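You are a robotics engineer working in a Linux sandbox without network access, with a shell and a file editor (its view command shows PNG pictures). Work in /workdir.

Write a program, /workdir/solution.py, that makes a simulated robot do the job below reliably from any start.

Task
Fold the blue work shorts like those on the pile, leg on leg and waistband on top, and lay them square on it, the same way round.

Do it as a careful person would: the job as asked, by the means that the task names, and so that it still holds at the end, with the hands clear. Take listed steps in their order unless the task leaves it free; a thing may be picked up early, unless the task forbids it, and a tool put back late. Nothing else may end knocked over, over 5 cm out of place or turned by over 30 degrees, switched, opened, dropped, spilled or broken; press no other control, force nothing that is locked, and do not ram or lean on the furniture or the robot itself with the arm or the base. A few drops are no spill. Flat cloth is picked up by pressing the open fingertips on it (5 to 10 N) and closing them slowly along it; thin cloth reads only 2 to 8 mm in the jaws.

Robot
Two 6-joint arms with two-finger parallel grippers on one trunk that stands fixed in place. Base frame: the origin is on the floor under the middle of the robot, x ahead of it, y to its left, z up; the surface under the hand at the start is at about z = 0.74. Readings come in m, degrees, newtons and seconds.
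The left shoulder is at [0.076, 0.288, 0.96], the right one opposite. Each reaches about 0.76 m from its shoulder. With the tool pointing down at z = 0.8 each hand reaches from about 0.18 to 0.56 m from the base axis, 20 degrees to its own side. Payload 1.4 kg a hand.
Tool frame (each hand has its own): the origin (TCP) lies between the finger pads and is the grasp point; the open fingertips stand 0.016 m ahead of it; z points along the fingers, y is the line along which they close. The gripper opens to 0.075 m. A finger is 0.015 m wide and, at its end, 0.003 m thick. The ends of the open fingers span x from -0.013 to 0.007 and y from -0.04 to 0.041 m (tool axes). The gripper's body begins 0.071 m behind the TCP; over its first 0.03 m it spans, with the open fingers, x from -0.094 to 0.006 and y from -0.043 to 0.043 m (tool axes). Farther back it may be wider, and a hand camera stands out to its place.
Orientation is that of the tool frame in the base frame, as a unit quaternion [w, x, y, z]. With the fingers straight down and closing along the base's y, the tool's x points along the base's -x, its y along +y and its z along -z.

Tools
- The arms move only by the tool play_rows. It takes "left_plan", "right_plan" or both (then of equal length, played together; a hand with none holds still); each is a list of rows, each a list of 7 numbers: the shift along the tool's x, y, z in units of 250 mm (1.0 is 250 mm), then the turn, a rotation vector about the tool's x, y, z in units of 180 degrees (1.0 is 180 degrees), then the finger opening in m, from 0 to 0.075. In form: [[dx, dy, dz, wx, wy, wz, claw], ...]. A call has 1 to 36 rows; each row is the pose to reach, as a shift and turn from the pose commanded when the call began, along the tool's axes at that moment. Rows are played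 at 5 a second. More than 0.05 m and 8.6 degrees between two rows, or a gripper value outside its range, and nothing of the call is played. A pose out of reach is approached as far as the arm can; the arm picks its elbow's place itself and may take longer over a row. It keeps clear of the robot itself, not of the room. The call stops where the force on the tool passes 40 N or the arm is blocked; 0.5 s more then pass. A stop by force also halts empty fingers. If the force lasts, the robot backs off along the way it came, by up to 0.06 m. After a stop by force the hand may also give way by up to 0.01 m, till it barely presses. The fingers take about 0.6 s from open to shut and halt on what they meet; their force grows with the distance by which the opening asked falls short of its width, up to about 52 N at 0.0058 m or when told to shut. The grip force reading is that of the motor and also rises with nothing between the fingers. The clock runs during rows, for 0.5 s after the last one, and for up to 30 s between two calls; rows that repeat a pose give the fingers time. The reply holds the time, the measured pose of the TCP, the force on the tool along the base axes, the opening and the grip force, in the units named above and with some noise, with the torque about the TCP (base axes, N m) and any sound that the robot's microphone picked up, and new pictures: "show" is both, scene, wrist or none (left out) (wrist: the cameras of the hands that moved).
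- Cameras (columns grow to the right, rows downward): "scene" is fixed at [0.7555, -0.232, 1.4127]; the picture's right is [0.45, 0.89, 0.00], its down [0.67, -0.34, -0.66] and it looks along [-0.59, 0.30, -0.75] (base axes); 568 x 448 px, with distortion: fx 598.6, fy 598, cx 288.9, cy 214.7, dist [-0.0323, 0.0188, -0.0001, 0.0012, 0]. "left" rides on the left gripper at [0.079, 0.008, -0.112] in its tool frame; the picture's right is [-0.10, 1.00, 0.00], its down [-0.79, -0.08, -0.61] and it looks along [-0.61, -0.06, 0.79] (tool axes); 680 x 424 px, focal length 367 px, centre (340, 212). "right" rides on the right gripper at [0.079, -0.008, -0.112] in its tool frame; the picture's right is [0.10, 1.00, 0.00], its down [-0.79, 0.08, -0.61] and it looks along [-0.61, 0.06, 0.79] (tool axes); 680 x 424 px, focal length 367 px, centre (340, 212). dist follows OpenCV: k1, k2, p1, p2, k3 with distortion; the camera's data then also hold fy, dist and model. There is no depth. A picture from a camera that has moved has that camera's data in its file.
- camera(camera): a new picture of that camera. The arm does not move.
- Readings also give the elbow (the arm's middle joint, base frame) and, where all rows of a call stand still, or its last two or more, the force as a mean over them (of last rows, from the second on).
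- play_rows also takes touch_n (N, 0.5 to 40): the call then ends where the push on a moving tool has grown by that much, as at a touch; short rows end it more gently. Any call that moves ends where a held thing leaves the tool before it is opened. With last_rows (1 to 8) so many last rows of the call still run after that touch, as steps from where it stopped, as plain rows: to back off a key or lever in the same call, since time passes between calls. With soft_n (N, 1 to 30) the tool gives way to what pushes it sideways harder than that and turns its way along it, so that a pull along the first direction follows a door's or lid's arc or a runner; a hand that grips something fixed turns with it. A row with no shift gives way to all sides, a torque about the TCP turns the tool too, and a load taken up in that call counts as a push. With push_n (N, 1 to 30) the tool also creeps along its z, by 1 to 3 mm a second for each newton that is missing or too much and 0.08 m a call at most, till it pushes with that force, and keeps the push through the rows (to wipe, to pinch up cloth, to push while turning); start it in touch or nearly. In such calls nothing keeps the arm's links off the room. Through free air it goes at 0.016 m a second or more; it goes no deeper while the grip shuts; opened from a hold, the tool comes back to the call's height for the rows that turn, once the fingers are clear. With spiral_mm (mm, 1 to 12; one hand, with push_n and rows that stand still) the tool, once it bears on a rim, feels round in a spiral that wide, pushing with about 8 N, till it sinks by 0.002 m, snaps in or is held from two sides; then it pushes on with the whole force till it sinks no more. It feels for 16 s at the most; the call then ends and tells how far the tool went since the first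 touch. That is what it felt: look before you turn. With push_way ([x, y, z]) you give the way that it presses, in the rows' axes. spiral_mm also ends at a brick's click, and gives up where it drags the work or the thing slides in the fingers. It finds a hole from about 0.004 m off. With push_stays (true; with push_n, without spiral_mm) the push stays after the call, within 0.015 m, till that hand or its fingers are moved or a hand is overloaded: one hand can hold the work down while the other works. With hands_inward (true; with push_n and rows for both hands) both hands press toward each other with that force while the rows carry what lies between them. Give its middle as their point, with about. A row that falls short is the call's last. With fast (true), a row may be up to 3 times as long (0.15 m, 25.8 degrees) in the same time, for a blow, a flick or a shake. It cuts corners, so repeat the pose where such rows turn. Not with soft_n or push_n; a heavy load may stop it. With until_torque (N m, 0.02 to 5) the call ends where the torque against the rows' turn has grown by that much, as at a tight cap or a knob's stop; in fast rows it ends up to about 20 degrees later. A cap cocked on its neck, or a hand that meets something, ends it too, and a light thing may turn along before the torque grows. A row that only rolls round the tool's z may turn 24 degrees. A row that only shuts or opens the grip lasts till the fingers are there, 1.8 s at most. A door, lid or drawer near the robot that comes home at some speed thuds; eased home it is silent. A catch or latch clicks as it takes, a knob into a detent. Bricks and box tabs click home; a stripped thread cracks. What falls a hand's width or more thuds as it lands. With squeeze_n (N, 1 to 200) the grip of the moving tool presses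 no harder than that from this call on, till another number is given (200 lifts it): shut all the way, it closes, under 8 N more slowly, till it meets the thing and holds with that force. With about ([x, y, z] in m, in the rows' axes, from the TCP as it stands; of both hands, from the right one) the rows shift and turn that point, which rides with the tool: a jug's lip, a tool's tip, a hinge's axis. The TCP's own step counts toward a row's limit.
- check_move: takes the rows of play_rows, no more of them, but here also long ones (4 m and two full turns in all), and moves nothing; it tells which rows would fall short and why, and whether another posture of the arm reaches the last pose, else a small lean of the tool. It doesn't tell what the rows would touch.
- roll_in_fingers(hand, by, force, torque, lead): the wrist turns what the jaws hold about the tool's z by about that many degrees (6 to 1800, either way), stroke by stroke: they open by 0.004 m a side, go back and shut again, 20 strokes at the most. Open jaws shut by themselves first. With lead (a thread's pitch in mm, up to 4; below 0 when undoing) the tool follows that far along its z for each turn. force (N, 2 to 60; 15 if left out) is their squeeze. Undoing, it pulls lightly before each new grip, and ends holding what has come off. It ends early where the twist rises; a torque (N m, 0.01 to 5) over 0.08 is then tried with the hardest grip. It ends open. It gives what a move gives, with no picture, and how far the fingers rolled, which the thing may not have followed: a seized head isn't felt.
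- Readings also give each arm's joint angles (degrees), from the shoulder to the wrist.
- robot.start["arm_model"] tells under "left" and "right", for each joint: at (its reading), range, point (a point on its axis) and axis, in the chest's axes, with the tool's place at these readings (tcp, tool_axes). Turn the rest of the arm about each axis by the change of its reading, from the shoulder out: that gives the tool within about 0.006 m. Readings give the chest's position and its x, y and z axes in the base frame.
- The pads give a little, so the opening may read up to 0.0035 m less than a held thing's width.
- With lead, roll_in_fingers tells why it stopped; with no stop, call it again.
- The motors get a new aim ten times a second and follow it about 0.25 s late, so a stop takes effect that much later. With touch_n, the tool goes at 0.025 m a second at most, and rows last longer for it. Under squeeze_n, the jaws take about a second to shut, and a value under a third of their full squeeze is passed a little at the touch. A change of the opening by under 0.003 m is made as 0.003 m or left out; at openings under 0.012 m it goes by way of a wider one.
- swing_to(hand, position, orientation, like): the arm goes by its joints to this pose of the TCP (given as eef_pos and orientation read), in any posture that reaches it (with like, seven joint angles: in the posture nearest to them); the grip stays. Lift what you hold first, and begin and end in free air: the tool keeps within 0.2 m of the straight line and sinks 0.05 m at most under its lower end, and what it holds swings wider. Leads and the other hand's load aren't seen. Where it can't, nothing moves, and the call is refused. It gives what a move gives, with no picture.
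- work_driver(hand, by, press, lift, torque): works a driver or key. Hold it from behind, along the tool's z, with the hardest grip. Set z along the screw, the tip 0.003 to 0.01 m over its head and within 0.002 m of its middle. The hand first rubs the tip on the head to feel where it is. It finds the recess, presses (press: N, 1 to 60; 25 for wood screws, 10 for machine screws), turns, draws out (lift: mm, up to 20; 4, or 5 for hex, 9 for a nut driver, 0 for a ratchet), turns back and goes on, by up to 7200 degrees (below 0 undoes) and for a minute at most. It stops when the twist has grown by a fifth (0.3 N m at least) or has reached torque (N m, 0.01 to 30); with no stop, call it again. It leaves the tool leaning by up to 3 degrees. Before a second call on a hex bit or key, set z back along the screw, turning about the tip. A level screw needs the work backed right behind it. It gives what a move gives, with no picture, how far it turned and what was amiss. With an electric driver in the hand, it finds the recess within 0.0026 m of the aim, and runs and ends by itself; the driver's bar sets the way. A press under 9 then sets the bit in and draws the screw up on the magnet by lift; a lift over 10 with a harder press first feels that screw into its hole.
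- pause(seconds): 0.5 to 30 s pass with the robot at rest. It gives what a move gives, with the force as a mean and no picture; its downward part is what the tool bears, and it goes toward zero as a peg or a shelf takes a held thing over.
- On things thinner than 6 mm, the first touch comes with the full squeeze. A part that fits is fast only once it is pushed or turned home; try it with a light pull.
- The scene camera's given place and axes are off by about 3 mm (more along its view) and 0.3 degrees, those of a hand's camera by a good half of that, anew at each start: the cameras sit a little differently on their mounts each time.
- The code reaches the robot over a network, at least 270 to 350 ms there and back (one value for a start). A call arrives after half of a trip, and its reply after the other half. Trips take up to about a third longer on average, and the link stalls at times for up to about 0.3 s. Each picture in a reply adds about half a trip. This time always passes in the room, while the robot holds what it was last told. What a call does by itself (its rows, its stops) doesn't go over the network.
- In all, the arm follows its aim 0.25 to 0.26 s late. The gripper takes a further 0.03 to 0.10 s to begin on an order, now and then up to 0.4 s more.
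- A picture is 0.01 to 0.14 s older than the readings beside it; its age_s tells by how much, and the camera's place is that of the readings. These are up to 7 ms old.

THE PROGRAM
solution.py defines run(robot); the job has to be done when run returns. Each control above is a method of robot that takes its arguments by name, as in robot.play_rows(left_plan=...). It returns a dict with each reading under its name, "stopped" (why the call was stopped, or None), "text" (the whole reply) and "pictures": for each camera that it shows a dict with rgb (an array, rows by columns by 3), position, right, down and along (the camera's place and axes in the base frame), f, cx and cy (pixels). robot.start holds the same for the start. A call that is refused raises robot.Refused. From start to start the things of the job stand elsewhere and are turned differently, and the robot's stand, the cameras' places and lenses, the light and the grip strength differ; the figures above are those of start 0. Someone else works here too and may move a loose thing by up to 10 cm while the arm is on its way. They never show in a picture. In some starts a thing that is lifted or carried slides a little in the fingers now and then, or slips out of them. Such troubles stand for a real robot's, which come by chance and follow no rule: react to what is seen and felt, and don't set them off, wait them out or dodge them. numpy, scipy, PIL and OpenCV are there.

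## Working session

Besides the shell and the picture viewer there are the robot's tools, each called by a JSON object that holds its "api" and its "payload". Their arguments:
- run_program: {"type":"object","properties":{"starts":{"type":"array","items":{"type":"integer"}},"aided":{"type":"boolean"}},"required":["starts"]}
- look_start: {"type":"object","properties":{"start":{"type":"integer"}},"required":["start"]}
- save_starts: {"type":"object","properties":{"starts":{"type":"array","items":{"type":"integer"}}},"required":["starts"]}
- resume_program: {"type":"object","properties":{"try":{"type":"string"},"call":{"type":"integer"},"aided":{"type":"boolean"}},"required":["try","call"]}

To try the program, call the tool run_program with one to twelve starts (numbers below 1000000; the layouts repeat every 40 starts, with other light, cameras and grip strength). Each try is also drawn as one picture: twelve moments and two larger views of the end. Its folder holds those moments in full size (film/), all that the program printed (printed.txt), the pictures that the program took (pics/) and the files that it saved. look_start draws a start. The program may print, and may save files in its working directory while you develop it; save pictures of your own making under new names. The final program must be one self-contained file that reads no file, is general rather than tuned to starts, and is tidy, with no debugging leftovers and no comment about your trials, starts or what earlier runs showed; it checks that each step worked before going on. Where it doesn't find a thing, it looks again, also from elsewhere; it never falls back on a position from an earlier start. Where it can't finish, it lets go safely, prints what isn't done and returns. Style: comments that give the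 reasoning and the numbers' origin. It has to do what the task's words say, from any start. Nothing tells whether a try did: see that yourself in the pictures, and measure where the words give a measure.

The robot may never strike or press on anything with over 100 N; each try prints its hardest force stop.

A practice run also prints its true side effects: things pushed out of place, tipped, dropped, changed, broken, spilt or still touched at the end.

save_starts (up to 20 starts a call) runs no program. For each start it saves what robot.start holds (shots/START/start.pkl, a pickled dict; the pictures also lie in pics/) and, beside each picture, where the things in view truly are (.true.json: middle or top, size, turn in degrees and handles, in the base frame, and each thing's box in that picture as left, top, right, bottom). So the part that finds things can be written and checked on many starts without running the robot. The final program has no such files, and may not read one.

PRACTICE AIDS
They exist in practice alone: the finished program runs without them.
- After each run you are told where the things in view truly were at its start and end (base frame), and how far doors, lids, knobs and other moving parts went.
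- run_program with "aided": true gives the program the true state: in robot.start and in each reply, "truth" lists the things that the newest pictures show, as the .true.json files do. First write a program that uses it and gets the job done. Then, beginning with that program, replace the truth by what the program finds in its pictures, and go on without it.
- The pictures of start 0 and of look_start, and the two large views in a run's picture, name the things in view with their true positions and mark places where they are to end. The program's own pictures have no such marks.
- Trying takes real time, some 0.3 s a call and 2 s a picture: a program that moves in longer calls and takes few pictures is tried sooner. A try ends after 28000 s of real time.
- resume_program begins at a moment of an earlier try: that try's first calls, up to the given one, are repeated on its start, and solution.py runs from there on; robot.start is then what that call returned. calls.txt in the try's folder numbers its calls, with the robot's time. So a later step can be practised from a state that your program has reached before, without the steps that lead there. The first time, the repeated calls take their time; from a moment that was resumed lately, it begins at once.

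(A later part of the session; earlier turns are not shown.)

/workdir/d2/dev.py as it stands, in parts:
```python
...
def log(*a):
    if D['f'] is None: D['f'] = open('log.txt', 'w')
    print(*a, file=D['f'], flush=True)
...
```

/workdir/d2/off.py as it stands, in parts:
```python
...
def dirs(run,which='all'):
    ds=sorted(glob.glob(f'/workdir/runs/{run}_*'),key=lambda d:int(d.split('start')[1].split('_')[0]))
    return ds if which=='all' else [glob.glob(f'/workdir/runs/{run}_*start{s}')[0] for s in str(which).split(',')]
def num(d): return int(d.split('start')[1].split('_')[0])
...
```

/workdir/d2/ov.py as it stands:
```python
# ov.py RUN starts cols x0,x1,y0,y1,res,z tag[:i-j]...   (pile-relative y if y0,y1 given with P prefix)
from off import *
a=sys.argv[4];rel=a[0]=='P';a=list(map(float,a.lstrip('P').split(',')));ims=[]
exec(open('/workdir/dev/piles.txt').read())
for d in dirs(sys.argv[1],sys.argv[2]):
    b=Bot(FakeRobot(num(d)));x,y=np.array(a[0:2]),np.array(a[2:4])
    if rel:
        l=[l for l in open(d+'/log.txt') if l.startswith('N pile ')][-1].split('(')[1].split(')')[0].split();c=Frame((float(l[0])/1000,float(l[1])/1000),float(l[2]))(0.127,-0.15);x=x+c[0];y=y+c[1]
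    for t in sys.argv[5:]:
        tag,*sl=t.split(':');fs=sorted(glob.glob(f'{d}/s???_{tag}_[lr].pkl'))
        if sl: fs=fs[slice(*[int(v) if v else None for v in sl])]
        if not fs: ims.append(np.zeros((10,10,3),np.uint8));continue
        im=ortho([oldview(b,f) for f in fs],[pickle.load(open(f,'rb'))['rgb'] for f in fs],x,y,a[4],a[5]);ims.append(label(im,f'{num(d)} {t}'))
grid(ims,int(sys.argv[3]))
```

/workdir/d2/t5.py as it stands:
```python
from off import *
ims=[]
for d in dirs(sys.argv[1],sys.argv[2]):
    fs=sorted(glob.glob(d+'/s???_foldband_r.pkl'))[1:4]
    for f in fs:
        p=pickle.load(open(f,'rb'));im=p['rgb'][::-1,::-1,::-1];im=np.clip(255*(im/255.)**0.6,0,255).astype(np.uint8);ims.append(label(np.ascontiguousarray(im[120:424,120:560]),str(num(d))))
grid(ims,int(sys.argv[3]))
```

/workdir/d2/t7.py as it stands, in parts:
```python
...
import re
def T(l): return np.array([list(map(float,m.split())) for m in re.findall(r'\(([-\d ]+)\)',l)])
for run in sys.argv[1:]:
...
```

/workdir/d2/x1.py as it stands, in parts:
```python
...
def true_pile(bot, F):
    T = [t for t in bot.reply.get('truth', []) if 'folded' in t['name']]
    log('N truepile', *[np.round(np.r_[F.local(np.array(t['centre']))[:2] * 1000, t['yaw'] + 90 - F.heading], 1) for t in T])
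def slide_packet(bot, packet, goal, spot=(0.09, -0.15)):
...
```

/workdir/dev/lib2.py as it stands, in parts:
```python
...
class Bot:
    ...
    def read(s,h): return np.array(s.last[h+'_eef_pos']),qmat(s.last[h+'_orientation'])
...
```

{"api": "run_program", "payload": {"starts": [0,1,2,3,4,5,6,7,9,11,13,14], "aided": true}}

```text
start 0: the program crashed; ended at 172 s after 57 calls; force stops 1, the hardest at 40 N; side effects: work shorts is still touched; picture: runs/015_start0/film.png
truly, at the start (base frame, m): blue work shorts middle [0.476, -0.05, 0.743], its own corners (two of the hem, then the upper outer ends) [[0.735, -0.35, 0.746], [0.691, 0.283, 0.746], [0.221, 0.131, 0.747], [0.249, -0.261, 0.751]], the middle of its top edge [0.235, -0.067, 0.742], 100% lying open; folded blue shorts middle [0.446, -0.565, 0.764], turned -101.0 degrees; folded blue shorts middle [0.431, -0.554, 0.748], turned -104.0 degrees
truly, at the end (base frame, m): blue work shorts middle [0.802, -0.291, 0.749], its own corners (two of the hem, then the upper outer ends) [[0.858, -0.479, 0.742], [0.852, -0.471, 0.761], [0.948, -0.338, 0.74], [0.942, -0.354, 0.757]], the middle of its top edge [0.949, -0.166, 0.76], 30% lying open; folded blue shorts middle [0.446, -0.565, 0.764], turned -101.0 degrees; folded blue shorts middle [0.431, -0.554, 0.748], turned -104.0 degrees
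Traceback (most recent call last):
  File "solution.py", line 807, in run
    bot.travel(left=PARKED['left']); P = find_pile(bot); true_pile(bot, P); transfer(bot, packet, P); final(bot, P)
                                                                            ~~~~~~~~^^^^^^^^^^^^^^^^
  File "solution.py", line 790, in transfer
    note('gap', pinch(bot, 'right', packet(span / 2 - out, v), axes, gap, K['shift'] * span / 2 * packet.u, K['pforce'], 0.002)); log('N lam', lam, np.round(packet.local(bot.fingertips('right')[0]) * 1000), corners_line(packet)); note('taken', packet)
                ~~~~~^^^^^^^^^^^^^^^^^^^^^^^^^^^^^^^^^^^^^^^^^^^^^^^^^^^^^^^^^^^^^^^^^^^^^^^^^^^^^^^^^^^^^^^^^^^^^^^^^^^^^^^^^^
  File "solution.py", line 542, in pinch
    bot.move(**{hand: ways + [Way()]})
    ~~~~~~~~^^^^^^^^^^^^^^^^^^^^^^^^^^
  File "solution.py", line 741, in move
    try: return _move(s, *a, **k)
                ~~~~~^^^^^^^^^^^^
  File "solution.py", line 468, in move
    self.reply = self.robot.play_rows(**call)
                 ~~~~~~~~~~~~~~~~~~~~^^^^^^^^
Refused: row 1 steps farther than a row can; nothing moved

start 1: the program ran to its end; ended at 202 s after 65 calls; force stops 0; side effects: none; picture: runs/015_start1/film.png
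truly, at the start (base frame, m): blue work shorts middle [0.426, 0.1, 0.743], its own corners (two of the hem, then the upper outer ends) [[0.685, -0.2, 0.746], [0.641, 0.433, 0.746], [0.171, 0.281, 0.747], [0.199, -0.111, 0.751]], the middle of its top edge [0.185, 0.083, 0.742], 100% lying open; folded blue shorts middle [0.381, -0.431, 0.764], turned -101.0 degrees; folded blue shorts middle [0.366, -0.42, 0.748], turned -104.0 degrees
truly, at the end (base frame, m): blue work shorts middle [0.376, -0.425, 0.782], its own corners (two of the hem, then the upper outer ends) [[0.416, -0.612, 0.764], [0.42, -0.597, 0.789], [0.513, -0.504, 0.772], [0.489, -0.52, 0.78]], the middle of its top edge [0.545, -0.346, 0.8], 31% lying open; folded blue shorts middle [0.381, -0.431, 0.764], turned -101.0 degrees; folded blue shorts middle [0.366, -0.42, 0.748], turned -104.0 degrees

start 2: the program ran to its end; ended at 203 s after 63 calls; force stops 0; side effects: none; picture: runs/015_start2/film.png
truly, at the start (base frame, m): blue work shorts middle [0.426, 0.0, 0.743], its own corners (two of the hem, then the upper outer ends) [[0.685, -0.3, 0.746], [0.641, 0.333, 0.746], [0.171, 0.181, 0.747], [0.199, -0.211, 0.751]], the middle of its top edge [0.185, -0.017, 0.742], 100% lying open; folded blue shorts middle [0.376, -0.523, 0.764], turned -94.0 degrees; folded blue shorts middle [0.356, -0.518, 0.748], turned -97.0 degrees
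truly, at the end (base frame, m): blue work shorts middle [0.358, -0.518, 0.781], its own corners (two of the hem, then the upper outer ends) [[0.405, -0.698, 0.768], [0.4, -0.698, 0.787], [0.496, -0.597, 0.773], [0.481, -0.602, 0.791]], the middle of its top edge [0.526, -0.424, 0.798], 30% lying open; folded blue shorts middle [0.376, -0.523, 0.764], turned -94.0 degrees; folded blue shorts middle [0.356, -0.518, 0.748], turned -97.0 degrees

start 3: the program ran to its end; ended at 213 s after 65 calls; force stops 0; side effects: none; picture: runs/015_start3/film.png
truly, at the start (base frame, m): blue work shorts middle [0.426, -0.1, 0.743], its own corners (two of the hem, then the upper outer ends) [[0.685, -0.4, 0.746], [0.641, 0.233, 0.746], [0.171, 0.081, 0.747], [0.199, -0.311, 0.751]], the middle of its top edge [0.185, -0.117, 0.742], 100% lying open; folded blue shorts middle [0.398, -0.614, 0.764], turned -81.0 degrees; folded blue shorts middle [0.381, -0.613, 0.748], turned -84.0 degrees
truly, at the end (base frame, m): blue work shorts middle [0.387, -0.595, 0.782], its own corners (two of the hem, then the upper outer ends) [[0.497, -0.747, 0.772], [0.474, -0.76, 0.782], [0.547, -0.612, 0.772], [0.527, -0.648, 0.779]], the middle of its top edge [0.517, -0.465, 0.801], 30% lying open; folded blue shorts middle [0.398, -0.614, 0.764], turned -81.0 degrees; folded blue shorts middle [0.381, -0.613, 0.748], turned -84.0 degrees

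start 4: the program ran to its end; ended at 205 s after 63 calls; force stops 0; side effects: none; picture: runs/015_start4/film.png
truly, at the start (base frame, m): blue work shorts middle [0.426, 0.0, 0.743], its own corners (two of the hem, then the upper outer ends) [[0.685, -0.3, 0.746], [0.641, 0.333, 0.746], [0.171, 0.181, 0.747], [0.199, -0.211, 0.751]], the middle of its top edge [0.185, -0.017, 0.742], 100% lying open; folded blue shorts middle [0.372, -0.513, 0.764], turned -93.0 degrees; folded blue shorts middle [0.351, -0.509, 0.748], turned -96.0 degrees
truly, at the end (base frame, m): blue work shorts middle [0.359, -0.501, 0.782], its own corners (two of the hem, then the upper outer ends) [[0.429, -0.673, 0.776], [0.409, -0.679, 0.789], [0.506, -0.564, 0.776], [0.483, -0.581, 0.781]], the middle of its top edge [0.518, -0.398, 0.801], 30% lying open; folded blue shorts middle [0.372, -0.513, 0.764], turned -93.0 degrees; folded blue shorts middle [0.351, -0.509, 0.748], turned -96.0 degrees

start 5: the program ran to its end; ended at 198 s after 63 calls; force stops 0; side effects: none; picture: runs/015_start5/film.png
truly, at the start (base frame, m): blue work shorts middle [0.426, -0.05, 0.743], its own corners (two of the hem, then the upper outer ends) [[0.685, -0.35, 0.746], [0.641, 0.283, 0.746], [0.171, 0.131, 0.747], [0.199, -0.261, 0.751]], the middle of its top edge [0.185, -0.067, 0.742], 100% lying open; folded blue shorts middle [0.382, -0.572, 0.764], turned -75.0 degrees; folded blue shorts middle [0.363, -0.568, 0.748], turned -77.0 degrees
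truly, at the end (base frame, m): blue work shorts middle [0.371, -0.561, 0.784], its own corners (two of the hem, then the upper outer ends) [[0.497, -0.703, 0.772], [0.49, -0.695, 0.794], [0.428, -0.59, 0.818], [0.406, -0.621, 0.801]], the middle of its top edge [0.345, -0.45, 0.799], 25% lying open; folded blue shorts middle [0.382, -0.572, 0.764], turned -75.0 degrees; folded blue shorts middle [0.363, -0.568, 0.748], turned -77.0 degrees

start 6: the program ran to its end; ended at 203 s after 64 calls; force stops 0; side effects: none; picture: runs/015_start6/film.png
truly, at the start (base frame, m): blue work shorts middle [0.426, 0.0, 0.743], its own corners (two of the hem, then the upper outer ends) [[0.685, -0.3, 0.746], [0.641, 0.333, 0.746], [0.171, 0.181, 0.747], [0.199, -0.211, 0.751]], the middle of its top edge [0.185, -0.017, 0.742], 100% lying open; folded blue shorts middle [0.388, -0.521, 0.764], turned -95.0 degrees; folded blue shorts middle [0.369, -0.514, 0.748], turned -98.0 degrees
truly, at the end (base frame, m): blue work shorts middle [0.38, -0.514, 0.781], its own corners (two of the hem, then the upper outer ends) [[0.426, -0.695, 0.768], [0.424, -0.685, 0.791], [0.529, -0.58, 0.773], [0.505, -0.6, 0.779]], the middle of its top edge [0.547, -0.423, 0.8], 31% lying open; folded blue shorts middle [0.388, -0.521, 0.764], turned -95.0 degrees; folded blue shorts middle [0.369, -0.514, 0.748], turned -98.0 degrees

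start 7: the program ran to its end; ended at 200 s after 63 calls; force stops 0; side effects: none; picture: runs/015_start7/film.png
truly, at the start (base frame, m): blue work shorts middle [0.426, 0.0, 0.743], its own corners (two of the hem, then the upper outer ends) [[0.685, -0.3, 0.746], [0.641, 0.333, 0.746], [0.171, 0.181, 0.747], [0.199, -0.211, 0.751]], the middle of its top edge [0.185, -0.017, 0.742], 100% lying open; folded blue shorts middle [0.412, -0.501, 0.764], turned -89.0 degrees; folded blue shorts middle [0.392, -0.504, 0.748], turned -91.0 degrees
truly, at the end (base frame, m): blue work shorts middle [0.392, -0.497, 0.782], its own corners (two of the hem, then the upper outer ends) [[0.479, -0.662, 0.776], [0.458, -0.667, 0.788], [0.545, -0.542, 0.774], [0.523, -0.562, 0.784]], the middle of its top edge [0.537, -0.373, 0.799], 30% lying open; folded blue shorts middle [0.412, -0.501, 0.764], turned -89.0 degrees; folded blue shorts middle [0.392, -0.504, 0.748], turned -91.0 degrees

start 9: the program ran to its end; ended at 196 s after 63 calls; force stops 0; side effects: none; picture: runs/015_start9/film.png
truly, at the start (base frame, m): blue work shorts middle [0.426, 0.0, 0.743], its own corners (two of the hem, then the upper outer ends) [[0.685, -0.3, 0.746], [0.641, 0.333, 0.746], [0.171, 0.181, 0.747], [0.199, -0.211, 0.751]], the middle of its top edge [0.185, -0.017, 0.742], 100% lying open; folded blue shorts middle [0.402, -0.512, 0.764], turned -90.0 degrees; folded blue shorts middle [0.382, -0.513, 0.748], turned -93.0 degrees
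truly, at the end (base frame, m): blue work shorts middle [0.39, -0.503, 0.784], its own corners (two of the hem, then the upper outer ends) [[0.466, -0.677, 0.77], [0.461, -0.679, 0.788], [0.443, -0.545, 0.825], [0.408, -0.562, 0.801]], the middle of its top edge [0.397, -0.39, 0.807], 25% lying open; folded blue shorts middle [0.402, -0.512, 0.764], turned -90.0 degrees; folded blue shorts middle [0.382, -0.513, 0.748], turned -93.0 degrees

start 11: the program ran to its end; ended at 201 s after 65 calls; force stops 0; side effects: none; picture: runs/015_start11/film.png
truly, at the start (base frame, m): blue work shorts middle [0.426, 0.05, 0.743], its own corners (two of the hem, then the upper outer ends) [[0.685, -0.25, 0.746], [0.641, 0.383, 0.746], [0.171, 0.231, 0.747], [0.199, -0.161, 0.751]], the middle of its top edge [0.185, 0.033, 0.742], 100% lying open; folded blue shorts middle [0.333, -0.494, 0.764], turned -89.0 degrees; folded blue shorts middle [0.313, -0.497, 0.748], turned -92.0 degrees
truly, at the end (base frame, m): blue work shorts middle [0.322, -0.474, 0.782], its own corners (two of the hem, then the upper outer ends) [[0.413, -0.643, 0.771], [0.397, -0.641, 0.791], [0.474, -0.51, 0.78], [0.453, -0.537, 0.783]], the middle of its top edge [0.463, -0.359, 0.8], 30% lying open; folded blue shorts middle [0.332, -0.494, 0.764], turned -89.0 degrees; folded blue shorts middle [0.313, -0.497, 0.748], turned -92.0 degrees

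start 13: the program ran to its end; ended at 200 s after 63 calls; force stops 0; side effects: none; picture: runs/015_start13/film.png
truly, at the start (base frame, m): blue work shorts middle [0.426, 0.0, 0.743], its own corners (two of the hem, then the upper outer ends) [[0.685, -0.3, 0.746], [0.641, 0.333, 0.746], [0.171, 0.181, 0.747], [0.199, -0.211, 0.751]], the middle of its top edge [0.185, -0.017, 0.742], 100% lying open; folded blue shorts middle [0.4, -0.506, 0.764], turned -89.0 degrees; folded blue shorts middle [0.38, -0.509, 0.748], turned -92.0 degrees
truly, at the end (base frame, m): blue work shorts middle [0.389, -0.493, 0.782], its own corners (two of the hem, then the upper outer ends) [[0.469, -0.662, 0.775], [0.456, -0.65, 0.802], [0.534, -0.544, 0.775], [0.523, -0.559, 0.787]], the middle of its top edge [0.539, -0.372, 0.799], 30% lying open; folded blue shorts middle [0.4, -0.506, 0.764], turned -89.0 degrees; folded blue shorts middle [0.38, -0.509, 0.748], turned -92.0 degrees

start 14: the program ran to its end; ended at 207 s after 67 calls; force stops 0; side effects: none; picture: runs/015_start14/film.png
truly, at the start (base frame, m): blue work shorts middle [0.476, 0.1, 0.743], its own corners (two of the hem, then the upper outer ends) [[0.735, -0.2, 0.746], [0.691, 0.433, 0.746], [0.221, 0.281, 0.747], [0.249, -0.111, 0.751]], the middle of its top edge [0.235, 0.083, 0.742], 100% lying open; folded blue shorts middle [0.452, -0.412, 0.764], turned -73.0 degrees; folded blue shorts middle [0.432, -0.408, 0.748], turned -76.0 degrees
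truly, at the end (base frame, m): blue work shorts middle [0.46, -0.389, 0.781], its own corners (two of the hem, then the upper outer ends) [[0.601, -0.502, 0.741], [0.596, -0.496, 0.781], [0.616, -0.367, 0.759], [0.582, -0.452, 0.789]], the middle of its top edge [0.561, -0.271, 0.799], 29% lying open; folded blue shorts middle [0.452, -0.412, 0.764], turned -73.0 degrees; folded blue shorts middle [0.432, -0.408, 0.748], turned -76.0 degrees
```

```bash
cd /workdir/d2; cat > sm.py <<'E'
# compact per-start summary
from off import *
import re
def T(l): return np.array([list(map(float,m.split())) for m in re.findall(r'\(([-\d ]+)\)',l)])
f=lambda x:'('+' '.join(f'{v:.0f}' for v in x)+')'
for d in dirs(sys.argv[1]):
    L=open(d+'/log.txt').read().split('\n');g=lambda t:([l for l in L if l.startswith('N '+t+' ')] or [''])[-1];tr=lambda t:T(g(t)[g(t).index('HR'):]) if 'HR' in g(t) else None
    o=f"{num(d):2d} {g('variant')[10:]} gaps {' '.join(l[6:] for l in L if l.startswith('N gap'))} stops {sum(l.startswith('STOP') for l in L)}"
    u,s=tr('legs'),tr('swept')
    if u is not None: o+=f" | up WL {u[2,2]:.0f} WR {u[3,2]:.0f} NW {u[4,1]-u[3,1]:.0f}"
    if s is not None: o+=f" | WL {f(s[2]-s[0]*(1,0,0))} WR {f(s[3]-s[0]*(1,0,0))} N {f(s[4]-s[0]*(1,0,0))} sup {g('packet').split(') ')[1][:4] if g('packet') else ''}"
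    print(o)
    if g('lam'): print('     ',g('truepile')[11:].split(']')[0]+']',g('start')[2:],g('lam')[2:].split(']')[0]+']',g('w2')[2:].split('(')[0],'END',g('c1')[5:],'top',g('end').split('top')[-1])
    if g('failed'): print('     ',g('failed')[:200])
E
python3 sm.py 015 | tr -s ' '; python3 ov.py 015 1,2,3,4,5,6,7,9,11,13,14 4 P-0.22,0.22,-0.23,0.23,0.0012,0.045 final
```

```text
 0 1 a q 0 gaps 6.3 3.4 8.6 stops 2 | up WL 211 WR 165 NW 137 | WL (75 -171 33) WR (-37 -190 30) N (-55 -40 49) sup 0.82
 1 2 a p 6 gaps 4.6 2.2 8.4 7.2 stops 0 | up WL 196 WR 155 NW 122 | WL (72 -169 2) WR (61 -178 21) N (56 6 25) sup 1.0 
 [ 142.5 -141.4 1.9] start [280. 306.] 5.1 lam 10 [ -7. -253. 25.] w2 [74. 64.] -3.8 0.5 END (217 -310 24) (287 -13 44) (23 3 39) (19 -279 47) top 62
 2 3 a r 0 gaps 4.6 8.1 7.5 11.0 stops 0 | up WL 201 WR 167 NW 145 | WL (-27 -177 53) WR (-46 -186 28) N (-47 -20 64) sup 0.65
 [ 127.3 -151.9 1.5] start [296. 305.] 2.9 lam 10 [ 24. -251. 25.] w2 [85. 82.] -12.0 0.45 END (173 -323 28) (270 -36 49) (6 -1 39) (-14 -278 53) top 62
 3 1 b s 6 gaps 4.6 4.0 7.8 7.3 stops 0 | up WL 209 WR 158 NW 150 | WL (75 -164 20) WR (-44 -189 31) N (-52 -37 58) sup 0.82
 [ 137.7 -155.6 1.6] start [293. 301.] 0.4 lam 10 [ 2. -249. 26.] w2 [61. 4.] 1.0 0.55 END (10 -278 50) (219 -300 32) (279 -7 50) (12 -1 46) top 69
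 4 2 b q 0 gaps 4.4 3.6 7.3 7.7 stops 0 | up WL 200 WR 159 NW 144 | WL (-27 -177 50) WR (-47 -190 28) N (-74 -21 33) sup 0.71
 [ 131.8 -151.5 1.2] start [294. 303.] 2.7 lam 10 [ -5. -251. 27.] w2 [76. 57.] -5.9 0.41 END (200 -307 36) (275 -19 45) (8 1 38) (-2 -276 56) top 66
 5 3 b p 6 gaps 6.6 3.5 8.6 6.2 stops 0 | up WL 189 WR 163 NW 157 | WL (-29 -175 44) WR (-51 -198 30) N (-78 -22 29) sup 0.67
 [ 124.9 -160. -1. ] start [294. 306.] 0.5 lam 10 [ -7. -251. 28.] w2 [ 8. -10.] 12.2 0.73 END (1 -286 47) (199 -318 32) (198 -14 50) (18 -7 53) top 78
 6 1 c r 6 gaps 8.4 2.1 6.3 6.3 stops 1 | up WL 198 WR 138 NW 143 | WL (-3 -179 57) WR (-31 -192 26) N (-70 -26 35) sup 0.69
 [ 130.4 -155.2 0.4] start [298. 313.] 2.5 lam 10 [ 23. -254. 26.] w2 [60. 12.] 0.1 0.45 END (184 -325 28) (284 -30 47) (14 -5 47) (-4 -283 53) top 63
 7 2 c s 0 gaps 5.1 4.5 8.6 7.4 stops 0 | up WL 208 WR 161 NW 140 | WL (-41 -173 56) WR (-60 -183 26) N (-86 -12 30) sup 0.71
 [ 130.7 -145.7 1.3] start [294. 305.] 2.5 lam 10 [ 2. -251. 25.] w2 [59. 63.] -4.8 0.5 END (-5 -279 56) (199 -306 36) (257 -11 51) (-5 -5 36) top 66
 9 3 c q 6 gaps 4.2 3.8 7.0 5.8 stops 0 | up WL 194 WR 157 NW 147 | WL (-45 -168 48) WR (-59 -185 26) N (-90 -15 34) sup 0.65
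 [ 129.1 -151.1 1.2] start [298. 304.] 2.9 lam 13 [ -6. -250. 27.] w2 [ 24. -27.] 13.2 0.5 END (196 -315 30) (197 -14 51) (18 1 45) (4 -280 47) top 85
11 1 a p 6 gaps 8.4 2.1 8.1 8.4 stops 0 | up WL 197 WR 169 NW 103 | WL (72 -160 11) WR (53 -182 22) N (53 -2 27) sup 0.98
 [ 140.9 -150.1 1.4] start [294. 305.] 0.2 lam 10 [ -6. -250. 29.] w2 [78. 57.] -1.5 0.82 END (15 -275 46) (222 -299 31) (274 -1 47) (15 4 40) top 65
13 2 a r 0 gaps 4.2 3.8 7.2 8.4 stops 0 | up WL 211 WR 165 NW 137 | WL (63 -172 36) WR (-44 -188 29) N (-56 -30 50) sup 0.82
 [ 128.9 -154.7 0.7] start [301. 303.] 1.7 lam 10 [ 23. -251. 25.] w2 [60. 46.] -2.8 0.41 END (197 -311 35) (271 -18 50) (8 -0 38) (-4 -278 56) top 64
14 3 a s 0 gaps 4.8 2.1 8.7 3.6 stops 2 | up WL 182 WR 147 NW 153 | WL (60 -175 2) WR (44 -187 18) N (43 -3 27) sup 0.91
 [ 136.8 -149.3 1.9] start [293. 303.] 0.4 lam 10 [ 3. -255. 28.] w2 [88. 39.] 3.8 0.73 END (24 -277 50) (257 -275 1) (289 -8 46) (28 1 38) top 63
```

View /workdir/pics/m.jpg

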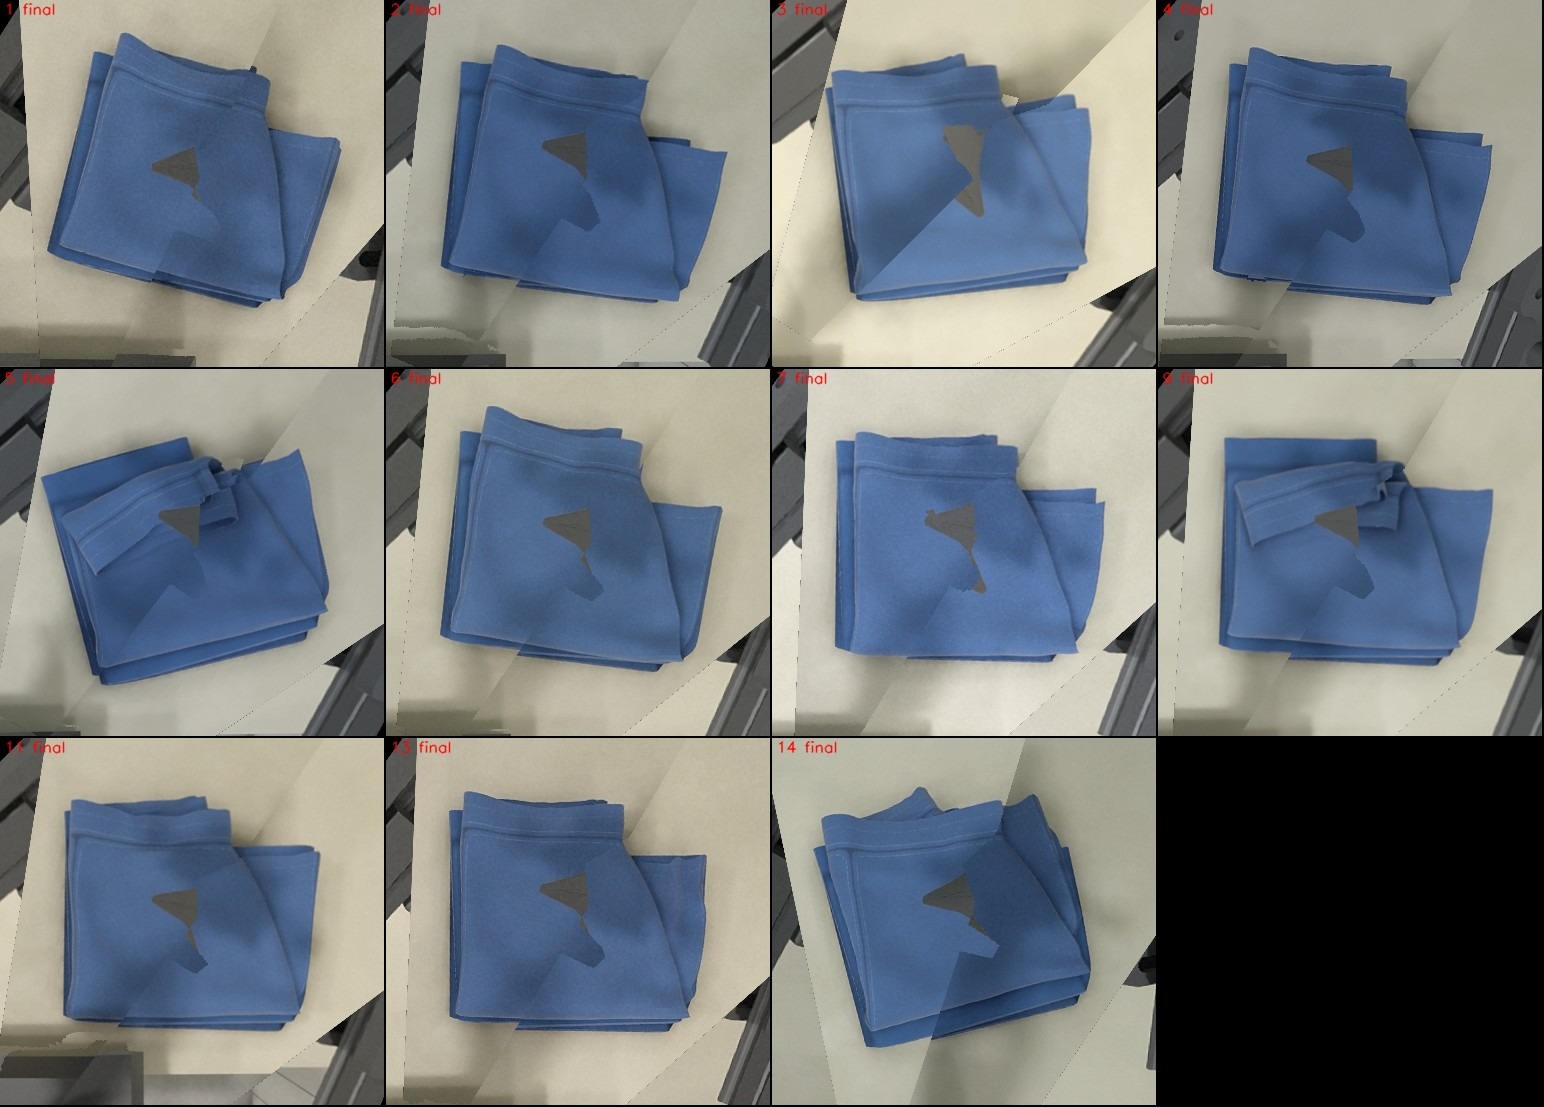

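```bash
cd /workdir/d2; sed -i 's/im\[120:424,120:560\]/im[190:424,130:530]/' t5.py; python3 t5.py 015 1,14,0,2,13,9 3
```

```text
(no output)
```

View /workdir/pics/m.jpg

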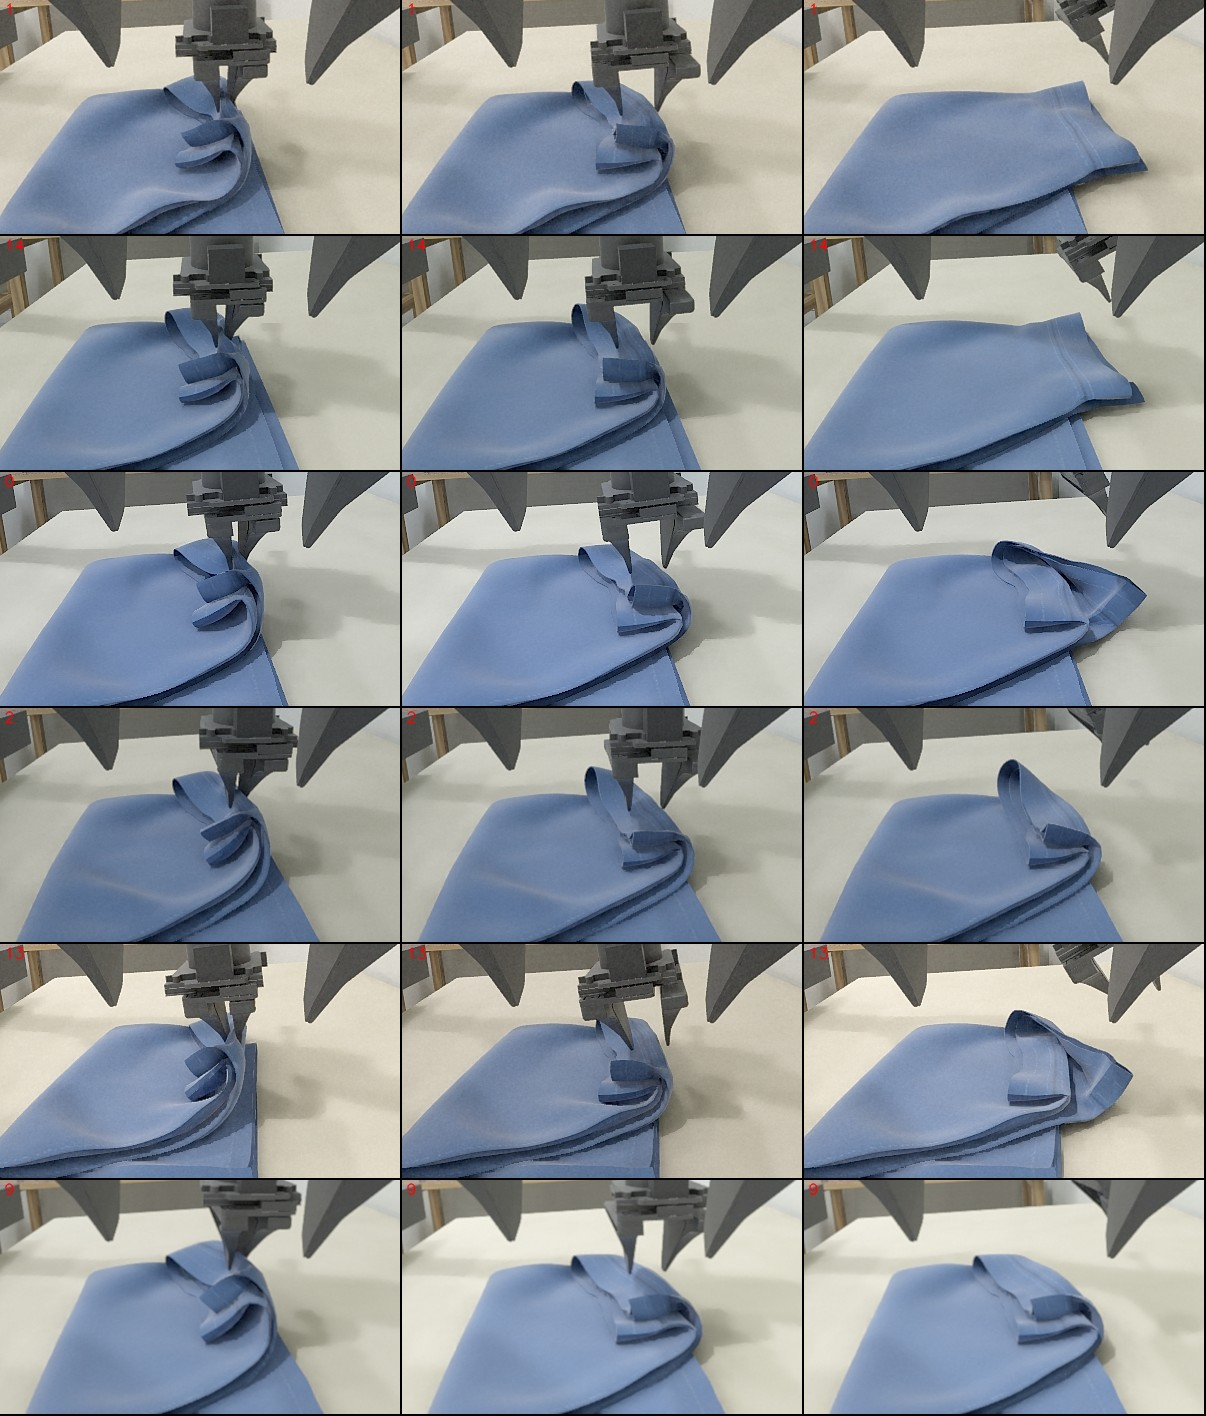

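```bash
cd /workdir/runs; grep -h STOP 015*/log.txt | cut -c1-130; grep -E "transfer|STOP" 015_start0/log.txt | tail -8 | cut -c1-140; grep -E "transfer/pinch" 015_start14/log.txt | cut -c1-140; grep -E "^N (half|corner|leg|stroked|band|packet|slid2|taken)" 015_start14/log.txt | cut -c1-140
```

```text
STOP transfer/pinch a move was stopped: stopped in row 2 (right hand): the force on the tool passed its limit at 40 N (the reading
STOP transfer/pinch a move was stopped: stopped in row 9 (right hand): the arm was blocked; the commanded pose is now the measured
STOP fold_leg/pinch a move was stopped: stopped in row 3 (left hand): the held thing left the tool; the commanded pose is now the 
STOP fold_leg/pinch a move was stopped: stopped in row 4 (left hand): the held thing left the tool; the commanded pose is now the 
STOP fold_leg/pinch a move was stopped: stopped in row 6 (left hand): the held thing left the tool; the commanded pose is now the 
[162.6|1348] transfer/see_packet/look_down |r [ 727 -255 1022] e[-1 1 1] F[1 0 1] g0.0 q[-7 55 40 28 60 70]
[165.0|1351] transfer/pinch |r [ 697 -410 825] e[0 3 2] F[-9 3 0] g75.0 q[-15 66 44 36 84 79]
[167.4|1355] transfer/pinch |r [ 691 -412 755] e[-6 1 -8] F[-6 1 12] g74.7 q[-15 74 43 33 84 79]
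STOP transfer/pinch a move was stopped: stopped in row 2 (right hand): the force on the tool passed its limit at 40 N (the readings are from
[168.5|1357] transfer/pinch |r [ 691 -412 758] e[0 0 0] F[0 0 0] g65.5 q[-15 73 44 33 84 79]
STOP transfer/pinch a move was stopped: stopped in row 9 (right hand): the arm was blocked; the commanded pose is now the measured one []
[171.6|1415] transfer/pinch |r [ 688 -411 753] e[0 0 0] F[0 0 0] g6.5 q[-16 67 63 13 82 80]
[171.6|1420] transfer/pinch |r [ 688 -411 753] e[0 0 0] F[0 0 0] g6.5 q[-16 67 63 13 82 80]
[174.8|1225] transfer/pinch |r [ 584 -172 811] e[3 0 3] F[-2 0 0] g60.3 q[10 58 52 58 89 78]
[177.7|1253] transfer/pinch |r [ 578 -175 741] e[-4 -2 -6] F[-1 0 14] g60.3 q[10 65 56 51 89 79]
[180.3|1325] transfer/pinch |r [ 562 -179 739] e[ 9 1 -3] F[ 2 0 13] g5.7 q[ 9 57 71 40 89 79]
[183.1|1383] transfer/pinch |r [ 556 -179 768] e[ 3 1 -4] F[ 0 1 -1] g3.6 q[ 9 54 70 45 88 78]
N corner (364 -140 55.2) 0.91 HR(191 -239 4) HL(474 323 2) WL(14 216 30) WR(2 205 7) N(151 327 9) top 31
N leg (186 182 1.3) 1.0 HR(477 -313 4) HL(190 247 2) WL(5 -188 30) WR(6 -203 7) N(-4 -12 9) top 31
N half (191 181 0.9) 1.0 HR(478 -316 3) HL(461 -251 18) WL(5 -189 31) WR(2 -201 8) N(-3 -10 9) top 43
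N stroked (191 181 0.9) HR(478 -319 2) HL(465 -295 19) WL(5 -189 31) WR(2 -201 8) N(-3 -9 9) top 31
N half2 (239 185 -0.6) 1.0 HR(480 -315 3) HL(466 -291 18) WL(7 -190 31) WR(4 -203 8) N(-3 -12 8) top 31
N band (238 176 2.5) 1.0 HR(464 -330 3) HL(451 -305 18) WL(-2 -181 31) WR(-6 -194 8) N(-2 -3 8) top 31
N legs (65 200 0.9) 1.0 HR(476 -313 3) HL(462 -291 16) WL(129 -181 182) WR(145 -194 147) N(127 -41 150) top 216
N packet (333 193 2.3) 0.91 HR(201 -307 2) HL(188 -286 17) WL(265 -171 2) WR(248 -182 18) N(251 2 27) top 35
N slid2 (485 65 15.5) 0.82 HR(205 -302 2) HL(191 -281 17) WL(264 -163 2) WR(247 -176 18) N(246 8 26) top 34
N taken (485 65 15.5) HR(205 -302 2) HL(191 -281 17) WL(264 -164 2) WR(218 -211 11) N(244 -29 30) top 47
```

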